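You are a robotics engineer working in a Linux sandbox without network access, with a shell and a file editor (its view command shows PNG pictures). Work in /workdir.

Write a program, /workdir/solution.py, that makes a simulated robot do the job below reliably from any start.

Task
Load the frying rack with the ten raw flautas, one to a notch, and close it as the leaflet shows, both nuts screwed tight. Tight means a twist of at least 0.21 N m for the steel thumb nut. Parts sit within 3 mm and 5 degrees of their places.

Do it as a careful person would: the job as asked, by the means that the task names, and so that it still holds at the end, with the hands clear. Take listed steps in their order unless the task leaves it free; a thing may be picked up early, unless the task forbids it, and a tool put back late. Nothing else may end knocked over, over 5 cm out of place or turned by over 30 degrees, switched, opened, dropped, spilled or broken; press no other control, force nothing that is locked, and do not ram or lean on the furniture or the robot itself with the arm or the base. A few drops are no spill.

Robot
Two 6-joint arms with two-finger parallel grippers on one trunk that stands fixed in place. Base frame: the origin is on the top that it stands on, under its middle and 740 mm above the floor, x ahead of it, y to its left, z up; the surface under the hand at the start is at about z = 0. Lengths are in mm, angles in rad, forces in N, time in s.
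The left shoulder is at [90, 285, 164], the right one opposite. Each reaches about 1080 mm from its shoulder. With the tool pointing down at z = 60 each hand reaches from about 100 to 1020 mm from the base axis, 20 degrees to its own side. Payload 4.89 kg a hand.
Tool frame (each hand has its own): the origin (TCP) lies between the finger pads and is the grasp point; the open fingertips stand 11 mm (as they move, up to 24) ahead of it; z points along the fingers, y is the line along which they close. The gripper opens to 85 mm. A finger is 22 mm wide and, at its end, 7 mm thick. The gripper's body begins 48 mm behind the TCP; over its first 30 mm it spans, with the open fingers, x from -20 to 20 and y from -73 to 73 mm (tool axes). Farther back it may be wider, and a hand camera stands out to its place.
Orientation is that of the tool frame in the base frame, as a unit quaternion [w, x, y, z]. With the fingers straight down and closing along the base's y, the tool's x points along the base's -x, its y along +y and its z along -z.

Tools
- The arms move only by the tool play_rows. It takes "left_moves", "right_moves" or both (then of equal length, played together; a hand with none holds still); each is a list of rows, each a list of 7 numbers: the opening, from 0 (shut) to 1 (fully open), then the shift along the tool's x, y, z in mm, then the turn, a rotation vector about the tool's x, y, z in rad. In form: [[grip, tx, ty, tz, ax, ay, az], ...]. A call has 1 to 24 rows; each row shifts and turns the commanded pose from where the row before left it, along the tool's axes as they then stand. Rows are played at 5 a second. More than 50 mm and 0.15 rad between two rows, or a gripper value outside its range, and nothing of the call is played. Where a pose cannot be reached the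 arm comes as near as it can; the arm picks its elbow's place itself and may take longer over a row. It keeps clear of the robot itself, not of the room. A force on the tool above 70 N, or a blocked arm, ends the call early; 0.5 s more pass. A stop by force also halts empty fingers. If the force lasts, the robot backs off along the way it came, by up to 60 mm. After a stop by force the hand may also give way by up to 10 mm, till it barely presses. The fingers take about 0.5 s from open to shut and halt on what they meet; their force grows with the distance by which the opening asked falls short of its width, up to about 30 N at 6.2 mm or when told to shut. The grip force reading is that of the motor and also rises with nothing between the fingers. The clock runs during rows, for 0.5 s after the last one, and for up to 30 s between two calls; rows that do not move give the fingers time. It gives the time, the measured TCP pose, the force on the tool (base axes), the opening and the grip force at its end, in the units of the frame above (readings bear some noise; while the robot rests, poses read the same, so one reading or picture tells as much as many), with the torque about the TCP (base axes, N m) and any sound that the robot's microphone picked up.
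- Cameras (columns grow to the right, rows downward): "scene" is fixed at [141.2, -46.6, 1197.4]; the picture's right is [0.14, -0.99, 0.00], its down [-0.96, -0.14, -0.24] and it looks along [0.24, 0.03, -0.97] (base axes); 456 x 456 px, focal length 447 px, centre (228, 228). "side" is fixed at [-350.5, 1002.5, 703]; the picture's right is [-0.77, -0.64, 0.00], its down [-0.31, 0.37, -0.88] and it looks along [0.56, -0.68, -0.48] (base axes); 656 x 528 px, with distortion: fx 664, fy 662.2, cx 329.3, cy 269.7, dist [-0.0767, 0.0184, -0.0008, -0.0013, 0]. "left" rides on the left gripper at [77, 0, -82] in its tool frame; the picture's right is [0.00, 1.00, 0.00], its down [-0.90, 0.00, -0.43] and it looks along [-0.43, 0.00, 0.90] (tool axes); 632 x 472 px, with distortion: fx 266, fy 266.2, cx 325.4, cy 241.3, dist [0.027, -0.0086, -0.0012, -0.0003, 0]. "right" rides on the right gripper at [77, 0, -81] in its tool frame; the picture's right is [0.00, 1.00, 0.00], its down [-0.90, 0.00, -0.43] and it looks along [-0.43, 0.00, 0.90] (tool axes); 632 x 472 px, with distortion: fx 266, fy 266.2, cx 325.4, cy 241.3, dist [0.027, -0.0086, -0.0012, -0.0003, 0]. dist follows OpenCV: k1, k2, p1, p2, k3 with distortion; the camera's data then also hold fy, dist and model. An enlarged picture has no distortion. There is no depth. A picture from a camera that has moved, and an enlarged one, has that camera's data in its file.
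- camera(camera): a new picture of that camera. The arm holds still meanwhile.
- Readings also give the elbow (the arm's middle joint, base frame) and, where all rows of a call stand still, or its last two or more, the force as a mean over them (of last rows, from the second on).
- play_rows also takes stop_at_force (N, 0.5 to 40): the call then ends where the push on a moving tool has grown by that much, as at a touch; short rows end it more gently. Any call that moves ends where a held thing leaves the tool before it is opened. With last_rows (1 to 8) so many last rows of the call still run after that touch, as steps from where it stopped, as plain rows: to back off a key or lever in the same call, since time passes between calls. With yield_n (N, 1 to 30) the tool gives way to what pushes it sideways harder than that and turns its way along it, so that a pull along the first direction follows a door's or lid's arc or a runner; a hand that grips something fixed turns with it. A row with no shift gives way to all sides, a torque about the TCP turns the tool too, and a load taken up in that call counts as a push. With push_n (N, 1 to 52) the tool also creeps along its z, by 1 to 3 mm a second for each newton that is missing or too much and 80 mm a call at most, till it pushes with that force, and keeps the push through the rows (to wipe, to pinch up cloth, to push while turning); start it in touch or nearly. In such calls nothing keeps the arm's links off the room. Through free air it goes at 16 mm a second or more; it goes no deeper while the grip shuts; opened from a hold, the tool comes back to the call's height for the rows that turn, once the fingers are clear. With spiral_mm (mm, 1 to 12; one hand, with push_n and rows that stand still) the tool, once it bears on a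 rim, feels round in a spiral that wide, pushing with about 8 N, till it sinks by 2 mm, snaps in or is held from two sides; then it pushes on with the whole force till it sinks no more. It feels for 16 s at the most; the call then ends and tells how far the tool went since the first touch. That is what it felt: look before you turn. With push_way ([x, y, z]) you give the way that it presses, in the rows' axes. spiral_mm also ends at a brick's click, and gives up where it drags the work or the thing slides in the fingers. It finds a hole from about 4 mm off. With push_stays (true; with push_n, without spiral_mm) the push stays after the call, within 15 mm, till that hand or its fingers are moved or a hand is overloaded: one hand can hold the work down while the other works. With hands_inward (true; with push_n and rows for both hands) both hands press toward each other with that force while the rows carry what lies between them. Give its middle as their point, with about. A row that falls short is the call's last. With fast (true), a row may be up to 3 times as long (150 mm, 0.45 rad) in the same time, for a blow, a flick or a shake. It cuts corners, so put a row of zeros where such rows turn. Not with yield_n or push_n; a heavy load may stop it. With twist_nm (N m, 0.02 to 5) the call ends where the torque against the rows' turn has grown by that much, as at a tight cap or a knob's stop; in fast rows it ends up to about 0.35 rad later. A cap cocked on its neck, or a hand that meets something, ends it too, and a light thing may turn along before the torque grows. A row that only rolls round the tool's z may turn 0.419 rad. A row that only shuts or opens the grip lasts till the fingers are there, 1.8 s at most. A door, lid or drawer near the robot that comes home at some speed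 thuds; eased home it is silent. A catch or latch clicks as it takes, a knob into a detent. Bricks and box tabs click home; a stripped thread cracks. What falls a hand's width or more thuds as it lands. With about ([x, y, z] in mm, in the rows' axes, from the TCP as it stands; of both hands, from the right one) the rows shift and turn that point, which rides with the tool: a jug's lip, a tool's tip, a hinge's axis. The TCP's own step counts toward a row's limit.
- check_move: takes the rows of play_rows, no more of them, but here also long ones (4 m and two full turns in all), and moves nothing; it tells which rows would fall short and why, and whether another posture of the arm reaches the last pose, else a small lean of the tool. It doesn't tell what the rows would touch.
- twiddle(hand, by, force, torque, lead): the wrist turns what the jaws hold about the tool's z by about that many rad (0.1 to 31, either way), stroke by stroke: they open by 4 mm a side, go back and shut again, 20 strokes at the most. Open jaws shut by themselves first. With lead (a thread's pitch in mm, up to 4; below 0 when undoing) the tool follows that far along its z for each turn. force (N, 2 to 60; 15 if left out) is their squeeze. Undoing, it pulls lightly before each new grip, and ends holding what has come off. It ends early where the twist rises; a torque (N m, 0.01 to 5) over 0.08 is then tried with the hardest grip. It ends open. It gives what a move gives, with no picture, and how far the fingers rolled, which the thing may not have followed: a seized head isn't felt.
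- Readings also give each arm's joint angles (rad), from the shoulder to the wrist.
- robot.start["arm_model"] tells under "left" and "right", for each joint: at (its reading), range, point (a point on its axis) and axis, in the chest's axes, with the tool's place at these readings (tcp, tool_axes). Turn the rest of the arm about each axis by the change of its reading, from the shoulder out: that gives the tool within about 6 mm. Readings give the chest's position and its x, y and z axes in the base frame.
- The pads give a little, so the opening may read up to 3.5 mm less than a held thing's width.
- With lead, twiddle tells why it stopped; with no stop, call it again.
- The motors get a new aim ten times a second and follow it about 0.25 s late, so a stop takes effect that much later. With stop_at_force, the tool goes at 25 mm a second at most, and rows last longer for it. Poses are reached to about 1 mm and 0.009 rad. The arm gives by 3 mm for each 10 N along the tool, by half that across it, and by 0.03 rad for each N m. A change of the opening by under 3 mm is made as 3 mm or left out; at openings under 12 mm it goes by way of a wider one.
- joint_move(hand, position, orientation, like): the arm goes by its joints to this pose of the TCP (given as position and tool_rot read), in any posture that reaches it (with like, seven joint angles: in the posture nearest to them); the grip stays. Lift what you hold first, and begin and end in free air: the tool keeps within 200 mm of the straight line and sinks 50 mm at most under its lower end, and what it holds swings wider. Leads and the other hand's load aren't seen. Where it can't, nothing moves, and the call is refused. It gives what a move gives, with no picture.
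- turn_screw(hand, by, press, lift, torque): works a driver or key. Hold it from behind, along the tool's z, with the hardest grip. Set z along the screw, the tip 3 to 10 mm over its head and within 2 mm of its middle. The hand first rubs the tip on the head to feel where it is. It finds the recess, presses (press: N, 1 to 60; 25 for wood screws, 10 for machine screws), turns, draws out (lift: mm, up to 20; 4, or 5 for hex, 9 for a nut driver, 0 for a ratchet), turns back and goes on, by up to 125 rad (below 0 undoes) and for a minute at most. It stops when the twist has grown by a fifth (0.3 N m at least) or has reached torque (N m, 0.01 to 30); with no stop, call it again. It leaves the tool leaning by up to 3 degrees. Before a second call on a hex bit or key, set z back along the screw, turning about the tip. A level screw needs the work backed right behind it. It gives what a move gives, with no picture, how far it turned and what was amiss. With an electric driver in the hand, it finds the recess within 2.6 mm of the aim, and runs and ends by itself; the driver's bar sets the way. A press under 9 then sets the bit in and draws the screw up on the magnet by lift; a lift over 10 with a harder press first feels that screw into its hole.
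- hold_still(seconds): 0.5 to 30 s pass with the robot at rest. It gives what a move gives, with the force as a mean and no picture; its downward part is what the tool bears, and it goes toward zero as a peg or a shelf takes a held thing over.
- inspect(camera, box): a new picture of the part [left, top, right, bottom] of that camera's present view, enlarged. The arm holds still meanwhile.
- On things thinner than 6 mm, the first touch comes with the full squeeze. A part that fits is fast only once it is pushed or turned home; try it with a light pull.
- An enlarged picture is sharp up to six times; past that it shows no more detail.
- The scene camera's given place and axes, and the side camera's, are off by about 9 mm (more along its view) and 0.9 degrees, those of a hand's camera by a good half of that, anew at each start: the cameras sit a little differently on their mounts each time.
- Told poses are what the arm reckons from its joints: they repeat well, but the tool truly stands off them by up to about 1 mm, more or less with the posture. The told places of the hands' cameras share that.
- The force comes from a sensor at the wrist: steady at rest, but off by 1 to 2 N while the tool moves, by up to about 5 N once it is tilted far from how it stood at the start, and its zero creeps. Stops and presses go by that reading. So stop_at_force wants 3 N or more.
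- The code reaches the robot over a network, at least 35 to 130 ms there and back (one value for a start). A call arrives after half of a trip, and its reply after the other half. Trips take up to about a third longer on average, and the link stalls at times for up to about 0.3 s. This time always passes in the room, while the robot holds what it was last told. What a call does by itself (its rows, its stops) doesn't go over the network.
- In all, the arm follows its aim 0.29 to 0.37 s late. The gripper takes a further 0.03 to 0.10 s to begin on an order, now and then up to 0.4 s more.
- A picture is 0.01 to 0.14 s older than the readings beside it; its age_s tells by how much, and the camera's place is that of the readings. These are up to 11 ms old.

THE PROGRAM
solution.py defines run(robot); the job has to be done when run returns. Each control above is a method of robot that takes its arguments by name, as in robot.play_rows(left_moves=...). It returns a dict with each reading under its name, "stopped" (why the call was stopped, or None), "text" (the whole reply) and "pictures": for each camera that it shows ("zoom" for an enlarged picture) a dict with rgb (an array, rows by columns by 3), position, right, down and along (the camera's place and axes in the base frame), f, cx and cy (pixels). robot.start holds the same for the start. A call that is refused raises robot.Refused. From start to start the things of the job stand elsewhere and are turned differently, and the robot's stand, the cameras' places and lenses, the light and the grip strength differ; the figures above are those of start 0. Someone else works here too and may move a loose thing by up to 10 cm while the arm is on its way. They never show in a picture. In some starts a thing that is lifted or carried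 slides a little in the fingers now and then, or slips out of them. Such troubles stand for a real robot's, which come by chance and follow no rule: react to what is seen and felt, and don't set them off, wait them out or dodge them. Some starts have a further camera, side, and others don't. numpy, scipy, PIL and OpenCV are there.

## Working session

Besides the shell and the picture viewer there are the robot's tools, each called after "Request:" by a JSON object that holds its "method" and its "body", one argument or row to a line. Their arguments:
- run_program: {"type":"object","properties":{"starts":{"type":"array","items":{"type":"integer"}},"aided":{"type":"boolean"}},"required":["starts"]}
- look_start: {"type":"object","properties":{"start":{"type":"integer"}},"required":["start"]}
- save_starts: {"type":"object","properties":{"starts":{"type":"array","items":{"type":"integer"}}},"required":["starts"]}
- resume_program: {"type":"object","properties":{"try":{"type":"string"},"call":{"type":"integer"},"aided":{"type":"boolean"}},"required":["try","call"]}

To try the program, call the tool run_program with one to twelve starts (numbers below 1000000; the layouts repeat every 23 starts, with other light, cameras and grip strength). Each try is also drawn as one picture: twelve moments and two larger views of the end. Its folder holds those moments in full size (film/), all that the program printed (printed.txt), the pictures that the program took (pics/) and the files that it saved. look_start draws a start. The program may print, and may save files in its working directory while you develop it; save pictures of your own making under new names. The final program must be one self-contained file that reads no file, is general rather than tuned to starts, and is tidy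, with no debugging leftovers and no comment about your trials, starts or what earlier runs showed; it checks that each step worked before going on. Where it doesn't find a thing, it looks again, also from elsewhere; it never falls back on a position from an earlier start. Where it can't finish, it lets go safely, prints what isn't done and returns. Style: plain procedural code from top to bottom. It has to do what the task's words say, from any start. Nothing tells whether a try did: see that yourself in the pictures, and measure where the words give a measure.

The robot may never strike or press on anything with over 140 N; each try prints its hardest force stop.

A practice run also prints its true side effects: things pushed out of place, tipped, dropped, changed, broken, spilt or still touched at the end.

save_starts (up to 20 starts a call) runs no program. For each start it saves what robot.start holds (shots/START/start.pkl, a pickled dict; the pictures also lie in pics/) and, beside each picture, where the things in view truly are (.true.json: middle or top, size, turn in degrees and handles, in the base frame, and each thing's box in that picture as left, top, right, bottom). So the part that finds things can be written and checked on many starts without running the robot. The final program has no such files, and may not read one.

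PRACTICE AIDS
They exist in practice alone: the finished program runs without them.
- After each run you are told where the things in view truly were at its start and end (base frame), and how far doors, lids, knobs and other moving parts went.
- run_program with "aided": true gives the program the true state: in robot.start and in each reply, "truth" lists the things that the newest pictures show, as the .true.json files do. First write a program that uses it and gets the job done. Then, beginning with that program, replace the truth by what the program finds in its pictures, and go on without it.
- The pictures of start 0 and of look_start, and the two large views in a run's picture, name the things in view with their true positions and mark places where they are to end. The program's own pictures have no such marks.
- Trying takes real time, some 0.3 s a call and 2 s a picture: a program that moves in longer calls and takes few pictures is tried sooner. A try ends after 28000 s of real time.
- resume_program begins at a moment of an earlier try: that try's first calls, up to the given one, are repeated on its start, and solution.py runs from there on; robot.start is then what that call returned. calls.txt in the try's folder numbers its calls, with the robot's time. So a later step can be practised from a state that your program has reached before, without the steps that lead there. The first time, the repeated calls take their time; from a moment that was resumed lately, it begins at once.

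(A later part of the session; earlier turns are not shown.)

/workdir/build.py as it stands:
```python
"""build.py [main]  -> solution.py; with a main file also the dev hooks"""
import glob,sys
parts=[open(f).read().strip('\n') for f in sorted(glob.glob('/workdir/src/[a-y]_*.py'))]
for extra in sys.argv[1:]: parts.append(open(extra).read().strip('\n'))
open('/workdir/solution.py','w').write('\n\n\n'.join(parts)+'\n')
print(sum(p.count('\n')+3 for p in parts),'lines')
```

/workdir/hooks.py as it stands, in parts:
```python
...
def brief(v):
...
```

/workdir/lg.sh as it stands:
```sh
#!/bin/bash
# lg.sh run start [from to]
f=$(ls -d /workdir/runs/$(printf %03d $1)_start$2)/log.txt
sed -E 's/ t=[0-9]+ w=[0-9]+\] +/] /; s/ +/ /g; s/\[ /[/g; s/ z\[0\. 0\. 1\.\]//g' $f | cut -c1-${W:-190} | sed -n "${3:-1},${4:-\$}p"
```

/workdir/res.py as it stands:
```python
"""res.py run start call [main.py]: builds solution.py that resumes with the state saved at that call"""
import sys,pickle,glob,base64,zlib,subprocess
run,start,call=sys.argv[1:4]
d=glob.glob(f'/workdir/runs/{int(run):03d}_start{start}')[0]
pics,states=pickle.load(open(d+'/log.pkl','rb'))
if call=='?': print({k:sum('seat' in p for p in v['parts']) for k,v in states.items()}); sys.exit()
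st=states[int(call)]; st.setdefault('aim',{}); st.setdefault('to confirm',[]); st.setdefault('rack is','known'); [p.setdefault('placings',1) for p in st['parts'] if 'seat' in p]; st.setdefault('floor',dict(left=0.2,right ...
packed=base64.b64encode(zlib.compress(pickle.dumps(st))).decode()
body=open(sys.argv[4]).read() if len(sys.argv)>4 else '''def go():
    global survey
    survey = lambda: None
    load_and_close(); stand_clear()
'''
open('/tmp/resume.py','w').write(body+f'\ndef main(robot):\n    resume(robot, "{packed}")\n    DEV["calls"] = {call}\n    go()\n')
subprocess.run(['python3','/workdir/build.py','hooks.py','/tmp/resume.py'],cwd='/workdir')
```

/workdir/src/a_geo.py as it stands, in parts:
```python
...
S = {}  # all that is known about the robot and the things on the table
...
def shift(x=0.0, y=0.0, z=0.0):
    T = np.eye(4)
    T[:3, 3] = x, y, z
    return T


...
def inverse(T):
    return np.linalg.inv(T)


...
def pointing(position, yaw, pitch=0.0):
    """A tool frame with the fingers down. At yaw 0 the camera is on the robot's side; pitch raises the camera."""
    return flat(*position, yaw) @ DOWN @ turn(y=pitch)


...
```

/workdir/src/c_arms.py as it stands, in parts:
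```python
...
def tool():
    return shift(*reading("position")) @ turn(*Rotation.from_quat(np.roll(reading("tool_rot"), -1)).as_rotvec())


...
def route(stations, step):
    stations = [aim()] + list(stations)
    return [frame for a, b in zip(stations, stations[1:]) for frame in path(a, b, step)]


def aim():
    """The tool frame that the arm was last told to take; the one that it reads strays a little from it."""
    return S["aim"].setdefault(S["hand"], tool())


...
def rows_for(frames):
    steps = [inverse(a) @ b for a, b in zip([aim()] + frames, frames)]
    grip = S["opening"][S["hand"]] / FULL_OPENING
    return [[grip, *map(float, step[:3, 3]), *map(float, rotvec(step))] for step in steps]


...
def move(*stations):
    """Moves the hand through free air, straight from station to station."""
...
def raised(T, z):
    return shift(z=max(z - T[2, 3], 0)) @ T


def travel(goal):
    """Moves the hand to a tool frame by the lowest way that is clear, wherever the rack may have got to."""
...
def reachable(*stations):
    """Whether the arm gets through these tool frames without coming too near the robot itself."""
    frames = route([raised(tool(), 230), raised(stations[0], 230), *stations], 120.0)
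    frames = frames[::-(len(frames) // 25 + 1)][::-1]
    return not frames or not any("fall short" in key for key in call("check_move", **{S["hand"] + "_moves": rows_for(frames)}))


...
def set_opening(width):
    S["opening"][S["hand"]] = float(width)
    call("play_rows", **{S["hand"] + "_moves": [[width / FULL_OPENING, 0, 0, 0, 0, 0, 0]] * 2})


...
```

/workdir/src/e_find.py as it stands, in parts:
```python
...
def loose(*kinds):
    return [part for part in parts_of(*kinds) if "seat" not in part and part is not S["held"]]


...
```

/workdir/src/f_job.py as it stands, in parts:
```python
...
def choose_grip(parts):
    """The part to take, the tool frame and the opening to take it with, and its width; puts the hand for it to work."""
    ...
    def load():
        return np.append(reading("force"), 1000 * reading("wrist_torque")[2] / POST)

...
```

Request:
{"method": "run_program", "body": {
  "starts": [115,121,131,128]
}}

```text
start 115: the program ran to its end; ended at 3073 s after 1333 calls; force stops 0; side effects: none; picture: runs/021_start115/film.png
truly, at the start (base frame, mm): rack base middle [321.0, -19.0, 59.0], turned 122.0 degrees; raw flauta middle [276.0, 389.0, 20.0], turned -89.0 degrees; raw flauta middle [277.0, 342.0, 20.0], turned -89.0 degrees; raw flauta middle [278.0, 295.0, 20.0], turned -89.0 degrees; raw flauta middle [279.0, 248.0, 20.0], turned -89.0 degrees; raw flauta middle [280.0, 201.0, 20.0], turned -89.0 degrees; dark spacer middle [184.0, -269.0, 15.0], turned -94.0 degrees; dark spacer middle [190.0, -226.0, 15.0], turned -153.0 degrees; raw flauta middle [426.0, 392.0, 20.0], turned -89.0 degrees; raw flauta middle [427.0, 345.0, 20.0], turned -89.0 degrees; raw flauta middle [428.0, 298.0, 20.0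], turned -89.0 degrees; raw flauta middle [429.0, 251.0, 20.0], turned -89.0 degrees; raw flauta middle [430.0, 204.0, 20.0], turned -89.0 degrees; dark spacer middle [238.0, -311.0, 23.0], turned -90.0 degrees; dark spacer middle [186.0, -356.0, 10.0], turned -92.0 degrees; notched tier middle [315.0, -345.0, 31.0], turned -90.0 degrees
truly, at the end (base frame, mm): rack base middle [321.0, -19.0, 59.0], turned 122.0 degrees; raw flauta middle [279.0, 49.0, 26.0], turned -58.0 degrees; raw flauta middle [319.0, -18.0, 26.0], turned -58.0 degrees; raw flauta middle [342.0, -54.0, 26.0], turned -57.0 degrees; raw flauta middle [363.0, -87.0, 26.0], turned -58.0 degrees; raw flauta middle [301.0, 16.0, 26.0], turned -58.0 degrees; dark spacer middle [257.0, 85.0, 29.0], turned -114.0 degrees; dark spacer middle [256.0, 84.0, 67.0], turned -110.0 degrees; raw flauta middle [277.0, 50.0, 64.0], turned -58.0 degrees; raw flauta middle [299.0, 16.0, 64.0], turned -58.0 degrees; raw flauta middle [321.0, -19.0, 64.0], turned -58.0 degrees; raw flauta middle [341.0, -54.0, 64.0], turned -58.0 degrees; raw flauta middle [364.0, -87.0, 64.0], turned -58.0 degrees; dark spacer middle [385.0, -123.0, 29.0], turned -74.0 degrees; dark spacer middle [386.0, -123.0, 67.0], turned -5.0 degrees; notched tier middle [320.0, -19.0, 55.0], turned 122.0 degrees
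Trying again: the spacer catches on a post
Trying again: the nut left the fingers
Trying again: the nut left the fingers
Trying again: the nut isn't where it was
Trying again: the nut isn't where it was
Trying again: no hand can get at a nut
Trying again: the fingers met something beside the nut
Trying again: no hand can get at a nut
Stopped, as no nut is to be found. Not yet in place: nut.

start 121: the program ran to its end; ended at 1456 s after 709 calls; force stops 2, the hardest at 143 N; side effects: none; picture: runs/021_start121/film.png
truly, at the start (base frame, mm): rack base middle [314.0, 107.0, 59.0], turned -29.0 degrees; raw flauta middle [288.0, 473.0, 20.0], turned -91.0 degrees; raw flauta middle [287.0, 426.0, 20.0], turned -91.0 degrees; raw flauta middle [286.0, 379.0, 20.0], turned -91.0 degrees; raw flauta middle [285.0, 332.0, 20.0], turned -91.0 degrees; raw flauta middle [285.0, 285.0, 20.0], turned -91.0 degrees; dark spacer middle [386.0, -77.0, 15.0], turned -60.0 degrees; dark spacer middle [190.0, -61.0, 15.0], turned -69.0 degrees; raw flauta middle [438.0, 470.0, 20.0], turned -91.0 degrees; raw flauta middle [437.0, 423.0, 20.0], turned -91.0 degrees; raw flauta middle [436.0, 376.0, 20.0], turned -91.0 degrees; raw flauta middle [435.0, 329.0, 20.0], turned -91.0 degrees; raw flauta middle [435.0, 282.0, 20.0], turned -91.0 degrees; dark spacer middle [190.0, -219.0, 15.0], turned -61.0 degrees; dark spacer middle [94.0, -311.0, 15.0], turned -136.0 degrees; notched tier middle [315.0, -245.0, 31.0], turned -90.0 degrees
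truly, at the end (base frame, mm): rack base middle [314.0, 106.0, 59.0], turned -29.0 degrees; raw flauta middle [244.0, 145.0, 26.0], turned -29.0 degrees; raw flauta middle [315.0, 105.0, 26.0], turned -29.0 degrees; raw flauta middle [279.0, 125.0, 26.0], turned -28.0 degrees; raw flauta middle [385.0, 66.0, 26.0], turned -29.0 degrees; raw flauta middle [351.0, 86.0, 26.0], turned -29.0 degrees; dark spacer middle [421.0, 47.0, 29.0], turned -89.0 degrees; dark spacer middle [208.0, 164.0, 29.0], turned -51.0 degrees; raw flauta middle [244.0, 144.0, 64.0], turned -29.0 degrees; raw flauta middle [351.0, 85.0, 64.0], turned -28.0 degrees; raw flauta middle [386.0, 66.0, 64.0], turned -28.0 degrees; raw flauta middle [316.0, 104.0, 64.0], turned -29.0 degrees; raw flauta middle [279.0, 124.0, 64.0], turned -28.0 degrees; dark spacer middle [207.0, 164.0, 67.0], turned -52.0 degrees; dark spacer middle [421.0, 47.0, 67.0], turned -112.0 degrees; notched tier middle [315.0, 105.0, 54.0], turned 151.0 degrees
Trying again: the fingers missed the spacer
Trying again: the hand was stopped on its way
Trying again: the fingers missed the spacer
Trying again: the hand was stopped on its way
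Trying again: the spacer left the fingers
The rack is loaded and closed, and both nuts are tight.

start 131: the program ran to its end; ended at 1024 s after 741 calls; force stops 3, the hardest at 168 N; side effects: none; picture: runs/021_start131/film.png
truly, at the start (base frame, mm): rack base middle [383.0, -25.0, 59.0], turned -95.0 degrees; raw flauta middle [284.0, 373.0, 20.0], turned -88.0 degrees; raw flauta middle [285.0, 326.0, 20.0], turned -88.0 degrees; raw flauta middle [286.0, 279.0, 20.0], turned -88.0 degrees; raw flauta middle [287.0, 232.0, 20.0], turned -88.0 degrees; raw flauta middle [289.0, 185.0, 20.0], turned -88.0 degrees; dark spacer middle [252.0, -82.0, 15.0], turned -58.0 degrees; dark spacer middle [216.0, -154.0, 15.0], turned -50.0 degrees; raw flauta middle [434.0, 377.0, 20.0], turned -88.0 degrees; raw flauta middle [435.0, 330.0, 20.0], turned -88.0 degrees; raw flauta middle [436.0, 283.0, 20.0], turned -88.0 degrees; raw flauta middle [437.0, 236.0, 20.0], turned -88.0 degrees; raw flauta middle [439.0, 189.0, 20.0], turned -88.0 degrees; dark spacer middle [148.0, -375.0, 15.0], turned -13.0 degrees; dark spacer middle [220.0, -359.0, 23.0], turned -150.0 degrees; notched tier middle [315.0, -345.0, 31.0], turned -90.0 degrees
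truly, at the end (base frame, mm): rack base middle [383.0, -25.0, 59.0], turned -95.0 degrees; raw flauta middle [379.0, -64.0, 26.0], turned -95.0 degrees; raw flauta middle [377.0, -105.0, 64.0], turned -95.0 degrees; raw flauta middle [391.0, 56.0, 26.0], turned -95.0 degrees; raw flauta middle [384.0, -24.0, 26.0], turned -95.0 degrees; raw flauta middle [376.0, -105.0, 26.0], turned -95.0 degrees; dark spacer middle [393.0, 97.0, 29.0], turned -73.0 degrees; dark spacer middle [372.0, -146.0, 29.0], turned -45.0 degrees; raw flauta middle [387.0, 16.0, 26.0], turned -95.0 degrees; raw flauta middle [380.0, -65.0, 64.0], turned -96.0 degrees; raw flauta middle [387.0, 16.0, 64.0], turned -95.0 degrees; raw flauta middle [390.0, 57.0, 64.0], turned -95.0 degrees; raw flauta middle [383.0, -24.0, 64.0], turned -95.0 degrees; dark spacer middle [141.0, -378.0, 15.0], turned 5.0 degrees; dark spacer middle [275.0, -329.0, 23.0], turned -168.0 degrees; notched tier middle [383.0, -25.0, 55.0], turned 85.0 degrees
Trying again: the fingers missed the spacer
Trying again: the hand was stopped on its way
Trying again: the fingers missed the spacer
Trying again: the hand was stopped on its way
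Trying again: the fingers missed the spacer
Trying again: the hand was stopped on its way
Trying again: the spacer isn't where it was
Trying again: the spacer isn't where it was
Trying again: the spacer isn't where it was
Trying again: the spacer isn't where it was
Trying again: the spacer isn't where it was
Trying again: no hand can get at a spacer
Trying again: the spacer isn't where it was
Trying again: the spacer isn't where it was
Trying again: the spacer isn't where it was
Trying again: the spacer isn't where it was
Trying again: no hand can get at a spacer
Trying again: no hand can get at a spacer
Trying again: the spacer isn't where it was
Stopped, as a spacer wouldn't go into its place. Not yet in place: spacer, spacer, grid, handle, nut, nut.

start 128: the program ran to its end; ended at 1429 s after 929 calls; force stops 0; side effects: none; picture: runs/021_start128/film.png
truly, at the start (base frame, mm): rack base middle [322.0, -37.0, 59.0], turned -173.0 degrees; raw flauta middle [288.0, 325.0, 20.0], turned -92.0 degrees; raw flauta middle [286.0, 278.0, 20.0], turned -92.0 degrees; raw flauta middle [285.0, 231.0, 20.0], turned -92.0 degrees; raw flauta middle [283.0, 184.0, 20.0], turned -92.0 degrees; raw flauta middle [282.0, 137.0, 20.0], turned -92.0 degrees; dark spacer middle [195.0, -323.0, 15.0], turned -151.0 degrees; dark spacer middle [220.0, -175.0, 15.0], turned 152.0 degrees; raw flauta middle [438.0, 320.0, 20.0], turned -92.0 degrees; raw flauta middle [436.0, 273.0, 20.0], turned -92.0 degrees; raw flauta middle [435.0, 226.0, 20.0], turned -92.0 degrees; raw flauta middle [433.0, 179.0, 20.0], turned -92.0 degrees; raw flauta middle [432.0, 132.0, 20.0], turned -92.0 degrees; dark spacer middle [238.0, -361.0, 23.0], turned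 -90.0 degrees; dark spacer middle [184.0, -408.0, 15.0], turned -24.0 degrees; notched tier middle [315.0, -395.0, 31.0], turned -90.0 degrees
truly, at the end (base frame, mm): rack base middle [322.0, -37.0, 59.0], turned -173.0 degrees; raw flauta middle [240.0, -46.0, 26.0], turned -173.0 degrees; raw flauta middle [401.0, -28.0, 26.0], turned -173.0 degrees; raw flauta middle [362.0, -32.0, 64.0], turned -174.0 degrees; raw flauta middle [402.0, -27.0, 64.0], turned -174.0 degrees; raw flauta middle [322.0, -36.0, 64.0], turned -173.0 degrees; dark spacer middle [443.0, -23.0, 29.0], turned -145.0 degrees; dark spacer middle [201.0, -51.0, 29.0], turned 161.0 degrees; raw flauta middle [240.0, -45.0, 64.0], turned -173.0 degrees; raw flauta middle [280.0, -40.0, 64.0], turned -173.0 degrees; raw flauta middle [280.0, -42.0, 26.0], turned -173.0 degrees; raw flauta middle [320.0, -38.0, 26.0], turned -173.0 degrees; raw flauta middle [361.0, -32.0, 26.0], turned -173.0 degrees; dark spacer middle [201.0, -51.0, 67.0], turned -15.0 degrees; dark spacer middle [191.0, -437.0, 10.0], turned -7.0 degrees; notched tier middle [321.0, -37.0, 55.0], turned 7.0 degrees
Trying again: the flauta isn't where it was
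Trying again: the flauta left the fingers
Trying again: the spacer left the fingers
Trying again: no hand can get at a spacer
Trying again: the fingers met something beside the spacer
Trying again: the fingers met something beside the spacer
Trying again: no hand can get at a spacer
Trying again: no hand can get at a spacer
Trying again: no hand can get at a spacer
Trying again: no hand can get at a spacer
Trying again: no hand can get at a spacer
Trying again: no hand can get at a spacer
Trying again: no hand can get at a spacer
Trying again: no hand can get at a spacer
Trying again: no hand can get at a spacer
Trying again: the fingers met something beside the spacer
Trying again: the fingers met something beside the spacer
Trying again: no hand can get at a spacer
Trying again: the fingers met something beside the spacer
Trying again: no hand can get at a spacer
Trying again: the fingers met something beside the spacer
Stopped, as a spacer wouldn't go into its place. Not yet in place: spacer, grid, handle, nut, nut.
```

```bash
cd /workdir; W=230 ./lg.sh 21 121 | grep -n -B12 -A12 -m1 "missed" 
```

```text
(no output)
```

```bash
cd /workdir && W=330 ./lg.sh 21 121 | grep -B7 -A3 "STOP" | head -70
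```

```text
[464] refit -> True [pic89, pic90] spacer[93.2 -311.9 13.3] yaw0.1 L0.92
[466] feel -> False at [108.9 -296.2 42.9] F[2. 2.1 0.1] M[-0.24 0.21 0. ] w38.4 g0.1 err[4.89 4.88 8.37]
[467] set_opening -> 0 None at [110. -295.1 44.9] F[3.9 4.4 8. ] M[-0.34 0.31 0. ] w0.0 g33.5
[468] set_opening -> 38 None at [110. -295. 45.1] F[1.9 2.4 0.2] M[-0.28 0.21 0.03] w38.1 g0.1
[468] back_off
[469] ==== FILL spacer [122. 0. 66.5]
[472] choose_grip -> right [spacer[93.2 -311.9 13.3] yaw0.1 L0.92, T[106.4 -304.3 34.5] yaw0.52 lean[-0.35 0.61], 38..4]
[473] STOP stopped in row 5 (right hand): the force on the tool passed its limit at 108 N (the readings are from after the stop); the commanded pose is now the measured one [183.8 -257.4 24.3] [1.7 1.2 3.7]
[473] travel raised Setback the hand was stopped on its way
[473] back_off
[474] ==== FILL spacer [122. 0. 66.5]
--
[483] refit -> True [pic91, pic92] spacer[88. -316.1 13.7] yaw0.1 L0.78
[485] feel -> False at [108.1 -295.7 49.6] F[2. 2.4 0.2] M[-0.27 0.22 0.02] w38.1 g0.1 err[9.31 9.58 14.65]
[486] set_opening -> 0 None at [108.2 -295.7 49.5] F[2.1 2.2 0. ] M[-0.24 0.25 0. ] w0.0 g34.0
[487] set_opening -> 38 None at [108.2 -295.7 49.5] F[2. 2.3 0.3] M[-0.26 0.22 0. ] w38.1 g0.1
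[487] back_off
[488] ==== FILL spacer [122. 0. 66.5]
[489] choose_grip -> right [spacer[88. -316.1 13.7] yaw0.1 L0.78, T[101.2 -308.5 34.9] yaw0.52 lean[-0.35 0.61], 38..4]
[490] STOP stopped in row 5 (right hand): the force on the tool passed its limit at 143 N (the readings are from after the stop); the commanded pose is now the measured one [182.4 -257.7 24. ] [2.4 1.8 4.6]
[490] travel raised Setback the hand was stopped on its way
[490] back_off
[491] ==== FILL spacer [122. 0. 66.5]
--
[495] travel -> T[137.5 -230.3 134.4] yaw1.05 lean[-0.61 0.35]
[496] set_opening -> 38 None at [137.8 -230.3 133.9] F[1.4 2.5 -0.2] M[-0.32 0.17 -0.01] w36.7 g0.0
[497] refit -> True [pic93] spacer[88.1 -316.4 13.2] yaw0.1 L0.96
[498] feel -> False at [110.4 -277.8 69.2] F[1.9 2.8 0. ] M[-0.34 0.23 -0.02] w36.7 g0.1 err[0.16 0.17 0.37]
[499] refit -> True [pic93, pic94] spacer[88.3 -316.1 13.9] yaw0.1 L0.93
[501] feel -> False at [96.5 -302.1 36. ] F[1.7 2.7 0. ] M[-0.32 0.21 -0.03] w36.7 g0.0 err[0.57 0.76 0.87]
[502] set_opening -> 0 None at [96.5 -302. 36. ] F[1.6 3.3 0.1] M[-0.37 0.16 0.04] w21.3 g41.2
[504] STOP stopped in row 3 (right hand): the held thing left the tool; the commanded pose is now the measured one [108.6 -280.2 78.4] [1.5 2.2 -0.7]
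[504] back_off
[504] forget spacer[100.6 -294.3 56.2] yaw-0.0 z[-0.01 0. 1. ] L0.93
[505] ==== FILL spacer [122. 0. 66.5]
```

```bash
cd /workdir && W=260 ./lg.sh 21 121 | awk '/^\[45[5-9]\]|^\[46[0-9]\]|^\[47[0-9]\]|^\[48[0-3]\]/' ; sed -n 462,474p runs/021_start121/calls.txt | cut -c1-400; python3 - <<'EOF'
import pickle
s=pickle.load(open('/workdir/shots/6/start.pkl','rb'))
import numpy as np
np.set_printoptions(precision=2,suppress=True)
for k,v in s['arm_model']['right'].items(): print(k,v)
print(s['chest position'])
EOF
```

```text
[455] follow_rack -> pic88 base[314.2 106.1 -0.2] yaw-29. L0.78
[455] sits -> True spacer L0.90 [-0.24 0.07 -0.38]
[455] ==== FILL spacer [122. 0. 66.5]
[459] choose_grip -> right [spacer[93.4 -311. 13.6] yaw0.1 L0.92, T[104.3 -300.2 34.8] yaw0.79 lean[-0.49 0.49], 38..4]
[460] travel -> T[163.5 -241. 134.3] yaw0.79 lean[-0.49 0.49]
[461] set_opening -> 38 None at [163.5 -241.3 135.4] F[1.9 2.1 0.2] M[-0.24 0.22 0.02] w38.4 g0.0
[462] refit -> True [pic89] spacer[93.1 -311.9 13.2] yaw0.1 L0.95
[463] feel -> False at [123.9 -280.6 68.9] F[2.3 2.6 0.3] M[-0.29 0.24 -0.01] w38.4 g0.0 err[-0.55 -0.02 0.12]
[464] refit -> True [pic89, pic90] spacer[93.2 -311.9 13.3] yaw0.1 L0.92
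[466] feel -> False at [108.9 -296.2 42.9] F[2. 2.1 0.1] M[-0.24 0.21 0. ] w38.4 g0.1 err[4.89 4.88 8.37]
[467] set_opening -> 0 None at [110. -295.1 44.9] F[3.9 4.4 8. ] M[-0.34 0.31 0. ] w0.0 g33.5
[468] set_opening -> 38 None at [110. -295. 45.1] F[1.9 2.4 0.2] M[-0.28 0.21 0.03] w38.1 g0.1
[468] back_off
[469] ==== FILL spacer [122. 0. 66.5]
[472] choose_grip -> right [spacer[93.2 -311.9 13.3] yaw0.1 L0.92, T[106.4 -304.3 34.5] yaw0.52 lean[-0.35 0.61], 38..4]
[473] STOP stopped in row 5 (right hand): the force on the tool passed its limit at 108 N (the readings are from after the stop); the commanded pose is now the measured one [183.8 -257.4 24.3] [1.7 1.2 3.7]
[473] travel raised Setback the hand was stopped on its way
[473] back_off
[474] ==== FILL spacer [122. 0. 66.5]
[478] choose_grip -> right [spacer[93.2 -311.9 13.3] yaw0.1 L0.92, T[104. -301.1 34.5] yaw0.79 lean[-0.49 0.49], 38..4]
[479] travel -> T[163.2 -241.9 134. ] yaw0.79 lean[-0.49 0.49]
[480] set_opening -> 38 None at [163. -241.9 132.7] F[1.9 2.1 0.7] M[-0.19 0.17 0. ] w38.1 g0.1
[481] refit -> True [pic91] spacer[87.8 -316.1 13.4] yaw0.1 L0.95
[482] feel -> False at [119.6 -284.1 68.2] F[2. 1.9 0.6] M[-0.19 0.2 -0.02] w38.1 g0.0 err[0.51 0.66 -0.85]
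[483] refit -> True [pic91, pic92] spacer[88. -316.1 13.7] yaw0.1 L0.78
462 759.9 s inspect
463 764.5 s play_rows
464 764.6 s inspect
465 765.9 s play_rows
466 768.6 s play_rows
467 769.9 s play_rows
468 771.7 s play_rows
469 772.8 s play_rows
470 773.0 s check_move
471 773.1 s check_move
472 773.2 s check_move
473 774.9 s play_rows
474 778.2 s play_rows
at [0.47997, 0.34156, 0.0, 1.19136, 1.53467, 1.57184, 0.48223]
range [[-2.96706, 2.96706], [-1.65806, 1.95477], [0.0, 0.0], [0.03491, 2.86234], [-1.15192, 4.76475], [-2.96706, 2.96706], [-3.05433, 3.05433]]
point [[60.0, -420.0, 0.0], [-3.7, -297.6, 0.0], [-3.7, -297.6, 0.0], [183.1, -348.0, 400.5], [530.5, -167.2, 415.3], [471.9, -54.5, 415.3], [560.8, -8.4, 315.5]]
axis [[0.0, 0.0, 1.0], [-0.4618, 0.887, 0.0], [0.0, 0.0, 0.0], [-0.4618, 0.887, 0.0], [0.4618, -0.887, 0.0], [-0.887, -0.4618, -0.0016], [0.0019, -0.0002, -1.0]]
slides [False, False, False, False, False, False, False]
tcp [561.0, -8.4, 173.4]
tool_axes [[-1.0, 0.0023, -0.0019], [0.0023, 1.0, -0.0002], [0.0019, -0.0002, -1.0]]
[-0.2, 0.1, 163.9]
```

```bash
cd /workdir && W=260 ./lg.sh 21 131 | grep -v "look_at\|candidates" | awk '/FILL spacer \[-122. 0. 66.5\]/{f=1} f{print; n++} n>60{exit}'
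```

```text
[353] ==== FILL spacer [-122. 0. 66.5]
[354] follow_rack -> pic85 base[384.3 -24. 0.9] yaw85. L0.75
[354] sits -> True flauta L0.84 [0.37 0.83 -0.29]
[354] sits -> True flauta L0.83 [0.55 0.64 -0.59]
[354] sits -> True flauta L0.84 [-0.47 1.26 -0.41]
[354] sits -> True flauta L0.71 [0.34 0.7 -1.01]
[354] sits -> True flauta L0.84 [0.01 1.18 -0.07]
[354] ==== FILL spacer [-122. 0. 66.5]
[355] travel -> T[430. 480. 330.] yaw0.00 lean[0. -0.]
[358] choose_grip -> right [spacer[148.5 -374.7 14.4] yaw0.0 L0.91, T[161.7 -367.1 35.6] yaw0.52 lean[-0.35 0.61], 38..4]
[359] travel -> T[234.3 -325.2 135. ] yaw0.52 lean[-0.35 0.61]
[360] set_opening -> 38 None at [234.7 -326.2 135. ] F[0.4 -0.2 1.1] M[0.11 -0.02 -0.01] w38.3 g0.0
[361] refit -> True [pic86] spacer[148.4 -374.4 14.5] yaw0.0 L0.94
[362] feel -> False at [187.6 -353. 70.2] F[0.8 -0.7 0.8] M[0.15 0.04 -0.06] w38.3 g0.1 err[0.85 -0.73 0.1 ]
[363] refit -> True [pic86, pic87] spacer[148.5 -374.3 14.8] yaw0.0 L0.94
[365] feel -> False at [169.1 -363.6 44.6] F[0.9 -0.8 0.4] M[0.15 0.06 -0.09] w38.3 g0.1 err[7.36 3.08 8.6 ]
[366] set_opening -> 0 None at [170.1 -363.2 45.9] F[2.7 0.8 7. ] M[0.1 0.12 -0.08] w0.0 g33.4
[367] set_opening -> 38 None at [170.1 -363.2 46.1] F[0.6 -0.6 0.6] M[0.15 0.04 -0.07] w38.0 g0.0
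[367] back_off
[368] ==== FILL spacer [-122. 0. 66.5]
[369] choose_grip -> right [spacer[148.5 -374.3 14.8] yaw0.0 L0.94, T[163.8 -374.3 36. ] yaw0.00 lean[0. 0.7], 38..4]
[370] STOP stopped in row 8 (right hand): the force on the tool passed its limit at 168 N (the readings are from after the stop); the commanded pose is now the measured one [256.2 -371.8 32. ] [-0.3 -0.6 4.3]
[370] travel raised Setback the hand was stopped on its way
[370] back_off
[371] ==== FILL spacer [-122. 0. 66.5]
[376] choose_grip -> right [spacer[148.5 -374.3 14.8] yaw0.0 L0.94, T[163.3 -370.4 36. ] yaw0.26 lean[-0.18 0.68], 38..4]
[377] travel -> T[244.2 -348.7 135.4] yaw0.26 lean[-0.18 0.68]
[378] set_opening -> 38 None at [243.4 -349. 135.6] F[0.7 -0.6 0. ] M[0.11 0.1 -0.04] w37.0 g0.0
[379] refit -> True [pic88] spacer[145.6 -377. 14.2] yaw0.0 L0.93
[380] feel -> False at [189. -365.1 70.3] F[0.9 -0.4 0.1] M[0.11 0.1 -0.04] w37.0 g0.1 err[0.63 0.43 0.44]
[381] refit -> True [pic88, pic89] spacer[145.6 -377. 14.4] yaw0.0 L0.93
[383] feel -> False at [169.8 -370.5 46.3] F[1.4 -0.3 0.2] M[0.09 0.15 -0.05] w37.0 g0.2 err[9.37 2.48 10.66]
[384] set_opening -> 0 None at [169.8 -370.5 46.2] F[1. -0.5 0.2] M[0.1 0.09 -0.05] w0.0 g34.4
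[385] set_opening -> 38 None at [169.8 -370.5 46.2] F[1.1 -0.4 0.2] M[0.1 0.12 -0.05] w38.0 g0.1
[385] back_off
[386] ==== FILL spacer [-122. 0. 66.5]
[387] choose_grip -> right [spacer[145.6 -377. 14.4] yaw0.0 L0.93, T[160.4 -373. 35.6] yaw0.26 lean[-0.18 0.68], 38..4]
[388] STOP stopped in row 4 (right hand): the force on the tool passed its limit at 101 N (the readings are from after the stop); the commanded pose is now the measured one [253.5 -349.3 32.3] [3.7 0.4 4.9]
[388] travel raised Setback the hand was stopped on its way
[388] back_off
[389] ==== FILL spacer [-122. 0. 66.5]
[411] choose_grip -> right [spacer[145.6 -377. 14.4] yaw0.0 L0.93, T[163. -366.9 30.3] yaw0.52 lean[-0.5 0.87], 38..4]
[413] travel -> T[257.7 -312.2 100.5] yaw0.52 lean[-0.5 0.87]
[414] set_opening -> 38 None at [258.2 -312. 100.2] F[1. -1.3 1.1] M[0.21 -0.04 -0.2 ] w37.6 g0.1
[415] refit -> True [pic90] spacer[141.1 -378.2 14.2] yaw0.1 L0.93
[416] feel -> False at [191.8 -347.8 54.5] F[1.5 -1.2 0.5] M[0.17 0.08 -0.22] w37.6 g0.0 err[0.6 1.41 0.15]
[417] refit -> True [pic90, pic91] spacer[140.8 -378.2 13.9] yaw0.0 L0.91
[419] feel -> False at [169.9 -360.5 37.5] F[1.7 -1.4 2. ] M[0.26 -0.05 -0.24] w37.6 g0.1 err[11.78 7.71 7.77]
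[420] set_opening -> 0 None at [169.9 -360.5 37.3] F[1.9 -1. 1.7] M[0.21 -0.02 -0.21] w0.0 g34.5
[421] set_opening -> 38 None at [169.9 -360.5 37.3] F[1.9 -1.2 1.6] M[0.23 -0.01 -0.23] w38.0 g0.1
[421] back_off
[422] ==== FILL spacer [-122. 0. 66.5]
[423] choose_grip -> right [spacer[140.8 -378.2 13.9] yaw0.0 L0.91, T[154. -370.6 35.1] yaw0.52 lean[-0.35 0.61], 38..4]
[424] STOP stopped in row 5 (right hand): the force on the tool passed its limit at 102 N (the readings are from after the stop); the commanded pose is now the measured one [235.7 -323.1 31.8] [1.5 0.3 0.6]
[424] travel raised Setback the hand was stopped on its way
[424] back_off
[425] ==== FILL spacer [-122. 0. 66.5]
[429] choose_grip -> right [spacer[442. -313.1 20.1] yaw0.5 z[1. 0.01 0. ] L0.57, T[442. -313.1 38.9] yaw0.01 lean[0. -0.], 27.50..4]
[431] travel -> T[442. -313.1 168.9] yaw0.01 lean[0. -0.]
[432] set_opening -> 27.5 None at [442.1 -313.1 168.2] F[-0.4 0.3 0.4] M[-0.01 -0.05 0.02] w28.1 g0.1
[433] refit -> False [pic92] spacer[442. -313.1 20.1] yaw0.5 z[1. 0.01 0. ] L0.57
```

```bash
cd /workdir && cat > /tmp/m.py <<'EOF'
def go():
    def show(r): print({k: v for k, v in r.items() if not k.startswith(("left_", "right_", "chest")) and k not in ("text", "pictures", "t")}, tool()[:3, 3])
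    def chk(goal, w):
        S["opening"]["right"] = w
        r = call("check_move", right_moves=rows_for(route([goal], 120.0)))
        return [str(v)[:230] for k, v in r.items() if "fall short" in k]
    grip = pointing([104.0, -301.1, 34.5], 0.785, 0.7)
    travel(grip @ shift(z=-130)); set_opening(38)
    for w in (30, 38):
        for z in (-8, 0, 4, 8, 15): print(w, z, chk(grip @ shift(z=z), w))
    S["opening"]["right"] = 38
    move(grip @ shift(z=-40))
    r = call("play_rows", right_moves=rows_for(route([grip], 3.5)), stop_at_force=4); show(r)
    a = tool(); r = call("play_rows", right_moves=[[38 / 85, 0, 0, -10, 0, 0, 0]] + [[38 / 85, 0, 0, 0, 0, 0, 0]]); show(r); print((inverse(a) @ tool())[:3, 3])
    S["aim"]["right"] = tool()
    r = call("play_rows", right_moves=rows_for(route([raised(aim(), 190)], 15.0))); show(r)
    a = tool(); r = call("play_rows", right_moves=[[38 / 85, 0, 0, -20, 0, 0, 0]] + [[38 / 85, 0, 0, 0, 0, 0, 0]]); show(r); print((inverse(a) @ tool())[:3, 3])
    r = call("play_rows", right_moves=[[38 / 85, 0, 0, -40, 0, 0, 0]] * 2)
EOF
python3 res.py 21 121 455 /tmp/m.py
```

```text
1599 lines
```

Request:
{"method": "resume_program", "body": {
  "try": "021_start121",
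  "call": 455
}}

```text
start 121: the program ran to its end; ended at 769 s after 18 calls; force stops 0; side effects: none; picture: runs/022_start121/film.png
truly, at the start (base frame, mm): rack base middle [314.0, 107.0, 59.0], turned -29.0 degrees; raw flauta middle [288.0, 473.0, 20.0], turned -91.0 degrees; raw flauta middle [287.0, 426.0, 20.0], turned -91.0 degrees; raw flauta middle [286.0, 379.0, 20.0], turned -91.0 degrees; raw flauta middle [285.0, 332.0, 20.0], turned -91.0 degrees; raw flauta middle [285.0, 285.0, 20.0], turned -91.0 degrees; dark spacer middle [386.0, -77.0, 15.0], turned -60.0 degrees; dark spacer middle [190.0, -61.0, 15.0], turned -69.0 degrees; raw flauta middle [438.0, 470.0, 20.0], turned -91.0 degrees; raw flauta middle [437.0, 423.0, 20.0], turned -91.0 degrees; raw flauta middle [436.0, 376.0, 20.0], turned -91.0 degrees; raw flauta middle [435.0, 329.0, 20.0], turned -91.0 degrees; raw flauta middle [435.0, 282.0, 20.0], turned -91.0 degrees; dark spacer middle [190.0, -219.0, 15.0], turned -61.0 degrees; dark spacer middle [94.0, -311.0, 15.0], turned -136.0 degrees; notched tier middle [315.0, -245.0, 31.0], turned -90.0 degrees
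truly, at the end (base frame, mm): rack base middle [315.0, 107.0, 59.0], turned -29.0 degrees; raw flauta middle [245.0, 146.0, 26.0], turned -29.0 degrees; raw flauta middle [316.0, 107.0, 26.0], turned -29.0 degrees; raw flauta middle [280.0, 127.0, 26.0], turned -29.0 degrees; raw flauta middle [385.0, 66.0, 26.0], turned -29.0 degrees; raw flauta middle [351.0, 87.0, 26.0], turned -29.0 degrees; dark spacer middle [422.0, 47.0, 29.0], turned -89.0 degrees; dark spacer middle [209.0, 166.0, 29.0], turned -52.0 degrees; raw flauta middle [245.0, 145.0, 64.0], turned -29.0 degrees; raw flauta middle [352.0, 86.0, 64.0], turned -29.0 degrees; raw flauta middle [387.0, 67.0, 64.0], turned -29.0 degrees; raw flauta middle [315.0, 106.0, 64.0], turned -29.0 degrees; raw flauta middle [279.0, 125.0, 64.0], turned -28.0 degrees; dark spacer middle [207.0, 166.0, 67.0], turned -52.0 degrees; dark spacer middle [94.0, -311.0, 15.0], turned -136.0 degrees; notched tier middle [315.0, 106.0, 55.0], turned 151.0 degrees
30 -8 ["row 2 (row 2: the arm would meet the robot's body; short by 4.0 mm and 0.0 rad; no clear posture reaches the last pose from here; it does with the tool turned by [-0.14, -0.14, 0.175] rad about the base axes)"]
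30 0 ["row 2 (row 2: the arm would meet the robot's body; short by 12.0 mm and 0.0 rad; no clear posture reaches the last pose from here)"]
30 4 ["row 2 (row 2: the arm would meet the robot's body; short by 15.0 mm and 0.0 rad; no clear posture reaches the last pose from here)"]
30 8 ["row 2 (row 2: the arm would meet the robot's body; short by 20.0 mm and 0.0 rad; no clear posture reaches the last pose from here)"]
30 15 ["row 2 (row 2: the arm would meet the robot's body; short by 27.0 mm and 0.0 rad; no clear posture reaches the last pose from here; it does with the tool turned by [-0.035, 0.227, -0.122] rad about the base axes)"]
38 -8 ["row 2 (row 2: the arm would meet the robot's body; short by 4.0 mm and 0.0 rad; no clear posture reaches the last pose from here; it does with the tool turned by [-0.14, -0.14, 0.175] rad about the base axes)"]
38 0 ["row 2 (row 2: the arm would meet the robot's body; short by 12.0 mm and 0.0 rad; no clear posture reaches the last pose from here)"]
38 4 ["row 2 (row 2: the arm would meet the robot's body; short by 15.0 mm and 0.0 rad; no clear posture reaches the last pose from here)"]
38 8 ["row 2 (row 2: the arm would meet the robot's body; short by 20.0 mm and 0.0 rad; no clear posture reaches the last pose from here)"]
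38 15 ["row 2 (row 2: the arm would meet the robot's body; short by 27.0 mm and 0.0 rad; no clear posture reaches the last pose from here; it does with the tool turned by [-0.035, 0.227, -0.122] rad about the base axes)"]
{'stopped': None, 'right hand out of reach, approached as far as the arm can': "row 10 (row 10: the arm would meet the robot's body; short by 3.0 mm and 0.0 rad)", "right joints allow a turn about the tool's z of": [0.0, -1.396]} [ 109.2 -296.4   42.8]
{'stopped': None, "right joints allow a turn about the tool's z of": [3.142, -2.793]} [ 113.  -291.7   50.9]
[  0.58   0.66 -10.07]
{'stopped': None, 'right hand out of reach, approached as far as the arm can': "row 7 (row 7: the arm would meet the robot's body; short by 5.0 mm and 0.0 rad)", "right joints allow a turn about the tool's z of": [1.571, 0.0]} [ 114.1 -291.5  143.2]
{'stopped': None, "right joints allow a turn about the tool's z of": [3.142, -2.793]} [ 123.5 -282.4  158.5]
[ -0.16  -0.16 -20.13]
```

```bash
cd /workdir && cat > /tmp/m.py <<'EOF'
def go():
    global call
    inner = call
    def call(name, **k):
        r = inner(name, **k)
        if name == "check_move": print(len(k["right_moves"]), {a: str(v)[:260] for a, v in r.items() if a not in ("text", "pictures", "t") and not a.startswith(("left_", "right_", "chest"))})
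        return r
    for p in ([104.3, -300.2, 34.8], [104.0, -301.1, 34.5]):
        grip = pointing(p, 0.785, 0.7)
        print(reachable(grip @ shift(z=-130), grip @ shift(z=-60), grip))
        print(reachable(grip @ shift(z=-130), grip @ shift(z=-60), grip, grip @ shift(z=8)))
    print(brief(choose_grip(loose("spacer"))))
EOF
python3 res.py 21 121 455 /tmp/m.py
```

```text
1593 lines
```

Request:
{"method": "resume_program", "body": {
  "try": "021_start121",
  "call": 455
}}

```text
start 121: the program ran to its end; ended at 755 s after 8 calls; force stops 0; side effects: none; picture: runs/023_start121/film.png
truly, at the start (base frame, mm): rack base middle [314.0, 107.0, 59.0], turned -29.0 degrees; raw flauta middle [288.0, 473.0, 20.0], turned -91.0 degrees; raw flauta middle [287.0, 426.0, 20.0], turned -91.0 degrees; raw flauta middle [286.0, 379.0, 20.0], turned -91.0 degrees; raw flauta middle [285.0, 332.0, 20.0], turned -91.0 degrees; raw flauta middle [285.0, 285.0, 20.0], turned -91.0 degrees; dark spacer middle [386.0, -77.0, 15.0], turned -60.0 degrees; dark spacer middle [190.0, -61.0, 15.0], turned -69.0 degrees; raw flauta middle [438.0, 470.0, 20.0], turned -91.0 degrees; raw flauta middle [437.0, 423.0, 20.0], turned -91.0 degrees; raw flauta middle [436.0, 376.0, 20.0], turned -91.0 degrees; raw flauta middle [435.0, 329.0, 20.0], turned -91.0 degrees; raw flauta middle [435.0, 282.0, 20.0], turned -91.0 degrees; dark spacer middle [190.0, -219.0, 15.0], turned -61.0 degrees; dark spacer middle [94.0, -311.0, 15.0], turned -136.0 degrees; notched tier middle [315.0, -245.0, 31.0], turned -90.0 degrees
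truly, at the end (base frame, mm): rack base middle [315.0, 107.0, 59.0], turned -29.0 degrees; raw flauta middle [245.0, 146.0, 26.0], turned -29.0 degrees; raw flauta middle [316.0, 107.0, 26.0], turned -29.0 degrees; raw flauta middle [280.0, 127.0, 26.0], turned -29.0 degrees; raw flauta middle [385.0, 66.0, 26.0], turned -29.0 degrees; raw flauta middle [351.0, 87.0, 26.0], turned -29.0 degrees; raw flauta middle [245.0, 145.0, 64.0], turned -29.0 degrees; raw flauta middle [352.0, 86.0, 64.0], turned -29.0 degrees; raw flauta middle [387.0, 67.0, 64.0], turned -29.0 degrees; raw flauta middle [315.0, 106.0, 64.0], turned -29.0 degrees; raw flauta middle [279.0, 125.0, 64.0], turned -28.0 degrees; dark spacer middle [207.0, 166.0, 67.0], turned -52.0 degrees; dark spacer middle [94.0, -311.0, 15.0], turned -136.0 degrees; notched tier middle [315.0, 106.0, 55.0], turned 151.0 degrees; cover grid middle [420.0, -245.0, 24.0], turned -90.0 degrees; rack handle middle [493.0, -245.0, 50.0], turned -90.0 degrees
8 {'stopped': 'None', 'every row is in reach': ''}
True
9 {'stopped': 'None', 'every row is in reach': ''}
True
8 {'stopped': 'None', 'every row is in reach': ''}
True
9 {'stopped': 'None', 'every row is in reach': ''}
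True
8 {'stopped': 'None', 'right hand would fall short': "row 7, 8 (row 7: the arm would meet the robot's body; short by 22.0 mm and 0.0 rad; no clear posture reaches the last pose from here)"}
8 {'stopped': 'None', 'right hand would fall short': "row 8 (row 8: the arm would meet the robot's body; short by 49.0 mm and 0.0 rad; no clear posture reaches the last pose from here)"}
8 {'stopped': 'None', 'right hand would fall short': "row 8 (row 8: the arm would meet the robot's body; short by 25.0 mm and 0.0 rad; no clear posture reaches the last pose from here)"}
8 {'stopped': 'None', 'every row is in reach': ''}
[spacer[  93.4 -311.    13.6] yaw0.1 z[0. 0. 1.] L0.92, T[ 104.3 -300.2   34.8] yaw0.79 lean[-0.49  0.49], 38..4]
```

```bash
cd /workdir && W=200 ./lg.sh 21 115 | grep -v "travel ->\|set_opening\|feel -> False" | awk '/FILL handle/{f=1} f{print; n++} n>95{exit}' | cut -c1-200
```

```text
[535] ==== FILL handle [0. 0. 89.5]
[536] follow_rack -> pic97 base[322. -19.5 -0.1] yaw-58. L0.72
[536] sits -> True grid L0.71 [-0.11 -0.34 -0.23]
[536] ==== FILL handle [0. 0. 89.5]
[537] choose_grip -> right [handle[500.2 -399.9 6.2] yaw88.0 L0.81, T[500.2 -399.9 92.2] yaw-1.61 lean[-0. 0.], 40..4]
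[540] refit -> True [pic98] handle[499.8 -400. 6.1] yaw87.9 L0.73
[542] refit -> True [pic98, pic99] handle[499.8 -400. 6.4] yaw87.9 L0.54
[547] choose_seat -> [F[0. 0. 89.5], 0]
[547] put_in F[0. 0. 89.5] 0
[551] follow_rack -> pic100 base[321.4 -19.4 0.4] yaw-58. L0.70
[551] look_in_hand -> True pic100 [3.81 0.34 84.61] rot[-51. -5. -999.] kept 0.41 slid 0.56 [3.81 0.34 84.61]
[553] follow_rack -> pic101 base[321.6 -19.4 0.7] yaw-58. L0.74
[553] look_in_hand -> True pic101 [3.83 0.49 84.61] rot[-52. -7. -999.] kept 0.57 slid 0.57 [3.83 0.49 84.61]
[558] feel -> True at [321.5 -20.1 173.5] F[-0.3 1.1 -2.8] M[-0.11 -0.06 0. ] w17.7 g24.6 err[-0.32 -0.15 1.65]
[558] slide_down -> height -1.4
[560] ==== FILL nut [-122. 0. 108.5]
[561] follow_rack -> pic102 base[321.7 -19.2 0.6] yaw-58. L0.68
[561] sits -> True handle L0.55 [0.33 -0.37 -0.18]
[561] ==== FILL nut [-122. 0. 108.5]
[564] choose_grip -> right [nut[238.7 -475.4 15.8] yaw-0.1 L0.85, T[243.5 -480.2 35. ] yaw-0.79 lean[0.21 0.21], 42..4]
[567] refit -> True [pic103] nut[238.2 -472.9 20.6] yaw-0.1 L0.94
[569] refit -> True [pic103, pic104] nut[238.2 -473. 21.8] yaw-0.0 L0.85
[573] choose_seat -> None
[573] set_down
[574] look_in_hand -> True pic105 [-0.48 0.01 20.95] rot[294. 0. -956.] kept 0.86 slid 0.85 [-0.69 0.02 21.23]
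[577] feel -> True at [320.9 -319.8 41.8] F[0.6 1. 0.8] M[-0.16 -0.04 0.05] w28.1 g25.2 err[0.2 0.21 1.64]
[579] ==== FILL nut [-122. 0. 108.5]
[580] choose_grip -> right [nut[315.2 -319.8 21.5] yaw44.9 z[-0. 0. 1.] L0.85, T[315.2 -319.8 41.8] yaw-0.26 lean[-0. -0.], 42..4]
[583] refit -> True [pic106] nut[315.2 -319.8 21.2] yaw44.9 z[-0. 0. 1.] L0.92
[585] refit -> True [pic106, pic107] nut[315. -319.8 21.8] yaw45.0 z[-0. 0. 1.] L0.91
[590] choose_seat -> [F[-122. 0. 108.5], 0]
[590] put_in F[-122. 0. 108.5] 0
[591] STOP stopped in row 4 (right hand): the held thing left the tool; the commanded pose is now the measured one [315.4 -319.7 204.3] [0.2 0.9 -1.6]
[591] travel raised Setback the nut left the fingers
[591] put_in raised Setback the nut left the fingers
[591] back_off
[591] forget nut[315.2 -319.6 183.8] yaw45.0 z[-0. -0. 1.] L0.91
[592] ==== FILL nut [-122. 0. 108.5]
[595] look_at -> pic108 [315.22 -319.6 0. ]
[595] candidates -> nut 0: [391. -344. 8.]0.81 [389. -343. 14.]0.77
[598] look_at -> pic109 [390.5 -343.76 7.56]
[598] note nut[390.5 -343.8 7.6] yaw-0.1 z[-0. -0. -1.] L0.81 -> True ['nut[389.7 -343.2 13.1] yaw-0.1 z[-0. -0. -1.] L0.78', 'nut[389.6 -343.2 13.2] yaw-0.1 z[-0.01 -0.01 -1. ] L0.78']
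[599] choose_grip -> right [nut[389.7 -343.2 13.1] yaw-0.1 z[-0. -0. -1.] L0.78, T[379.6 -333.1 34.8] yaw-0.79 lean[-0.47 -0.47], 42..4]
[602] refit -> True [pic110] nut[389.8 -343.6 13.8] yaw-0.1 z[-0. -0. -1.] L0.94
[604] refit -> True [pic110, pic111] nut[389.5 -343.2 14.1] yaw-0.1 z[-0. -0. -1.] L0.89
[608] STOP stopped in row 4 (right hand): the held thing left the tool; the commanded pose is now the measured one [361.4 -315.7 79.2] [1.5 -0.7 -3.5]
[608] back_off
[608] forget nut[371.8 -326.1 57.6] yaw-0.3 z[0. -0. -1.] L0.89
[609] ==== FILL nut [-122. 0. 108.5]
[612] look_at -> pic112 [371.75 -326.13 0. ]
[612] candidates -> nut 0: 
[612] candidates -> nut 70: 
[615] look_at -> pic113 [480. -441.13 0. ]
[615] candidates -> nut 0: 
[615] candidates -> nut 70: 
[618] look_at -> pic114 [480. -211.13 0. ]
[618] candidates -> nut 0: 
[618] candidates -> nut 70: 
[621] look_at -> pic115 [371.75 -556.13 0. ]
[621] candidates -> nut 0: 
[621] candidates -> nut 70: 
[624] look_at -> pic116 [371.75 -96.13 0. ]
[624] candidates -> nut 0: [368. -47. 88.]0.60 [369. -47. 89.]0.59
[627] look_at -> pic117 [367.58 -46.72 87.79]
[627] note nut[367.6 -46.7 87.8] yaw121.0 z[-0.51 0.86 0.04] L0.60 -> True ['nut[367.8 -46.6 85.8] yaw121.6 z[-0.52 0.85 0.04] L0.37', 'nut[367.7 -46.6 87.6] yaw120.7 z[-0.51 0.86 0.07] L0.58']
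[628] choose_grip -> right [nut[367.7 -46.6 87.6] yaw120.7 z[-0.51 0.86 0.07] L0.58, T[375.8 -46.4 110.2] yaw0.54 lean[-0.15 0.26], 35..4]
[631] refit -> True [pic118] nut[367. -44.7 84.8] yaw120.3 z[-0.53 0.85 0.06] L0.64
[633] refit -> False [pic118, pic119] nut[367. -44.7 84.8] yaw120.3 z[-0.53 0.85 0.06] L0.64
[633] forget nut[367. -44.7 84.8] yaw120.3 z[-0.53 0.85 0.06] L0.64
[633] back_off
[634] ==== FILL nut [-122. 0. 108.5]
[637] look_at -> pic120 [367.04 -44.69 0. ]
[637] candidates -> nut 0: [373. -54. 84.]0.64 [301. -42. 93.]0.63
[640] look_at -> pic121 [373.34 -54.37 84.31]
[640] note nut[373.3 -54.4 84.3] yaw-58.5 z[0.52 -0.86 0.02] L0.64 -> True ['nut[373.1 -54.2 91.3] yaw-58.3 z[0.52 -0.85 0.02] L0.56', 'nut[373.6 -53.9 89.6] yaw-58.6 z[0.51 -0.86 0.02] L0.49']
[641] choose_grip -> right [nut[373.1 -54.2 91.3] yaw-58.3 z[0.52 -0.85 0.02] L0.56, T[377.1 -47.1 114.1] yaw0.55 lean[-0.16 0.26], 35..4]
[644] refit -> False [pic122] nut[373.1 -54.2 91.3] yaw-58.3 z[0.52 -0.85 0.02] L0.56
[644] forget nut[373.1 -54.2 91.3] yaw-58.3 z[0.52 -0.85 0.02] L0.56
[644] back_off
[645] ==== FILL nut [-122. 0. 108.5]
[648] look_at -> pic123 [373.1 -54.24 0. ]
[648] candidates -> nut 0: [326. -72. 89.]0.59
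[651] look_at -> pic124 [326.41 -71.72 88.98]
[651] note nut[326.4 -71.7 89. ] yaw-60.2 z[-0.5 0.87 -0.06] L0.59 -> False ['nut[325.3 -75. 76.9] yaw-57.3 z[-0.54 0.84 -0.06] L0.29', 'nut[326. -74.1 80.9] yaw119.0 z[-0.54 0.84 0.02] L0.46']
[651] candidates -> nut 70: [277. -21. 42.]0.65 [330. 13. 44.]0.61 [316. -57. 93.]0.59 [367. -46. 89.]0.59
[654] look_at -> pic125 [277.06 -20.89 41.62]
[654] note nut[277.1 -20.9 41.6] yaw124.4 z[-0.55 0.83 0.01] L0.65 -> True ['nut[275. -22.5 42. ] yaw126.8 z[-0.58 0.81 0.01] L0.66', 'nut[271.3 -20.4 39.9] yaw132.0 z[-0.47 0.86 0.2 ] L0.53']
[655] forget nut[275. -22.5 42. ] yaw126.8 z[-0.58 0.81 0.01] L0.66
[655] choose_grip raised Setback no hand can get at a nut
[655] back_off
[656] ==== FILL nut [-122. 0. 108.5]
[659] look_at -> pic126 [274.99 -22.45 0. ]
[659] candidates -> nut 0: [354. -134. 22.]0.59
[662] look_at -> pic127 [353.98 -133.87 21.72]
[662] note nut[354. -133.9 21.7] yaw33.0 z[0.84 0.54 0. ] L0.59 -> False ['nut[363.1 -134.5 11.6] yaw30.7 z[0.86 0.51 0. ] L0.08', 'nut[361. -129.9 21.4] yaw33.2 z[0.84 0.55 0.06] L0.00']
[662] candidates -> nut 70: [297. 92. 23.]0.59 [281. -4. 89.]0.59
```

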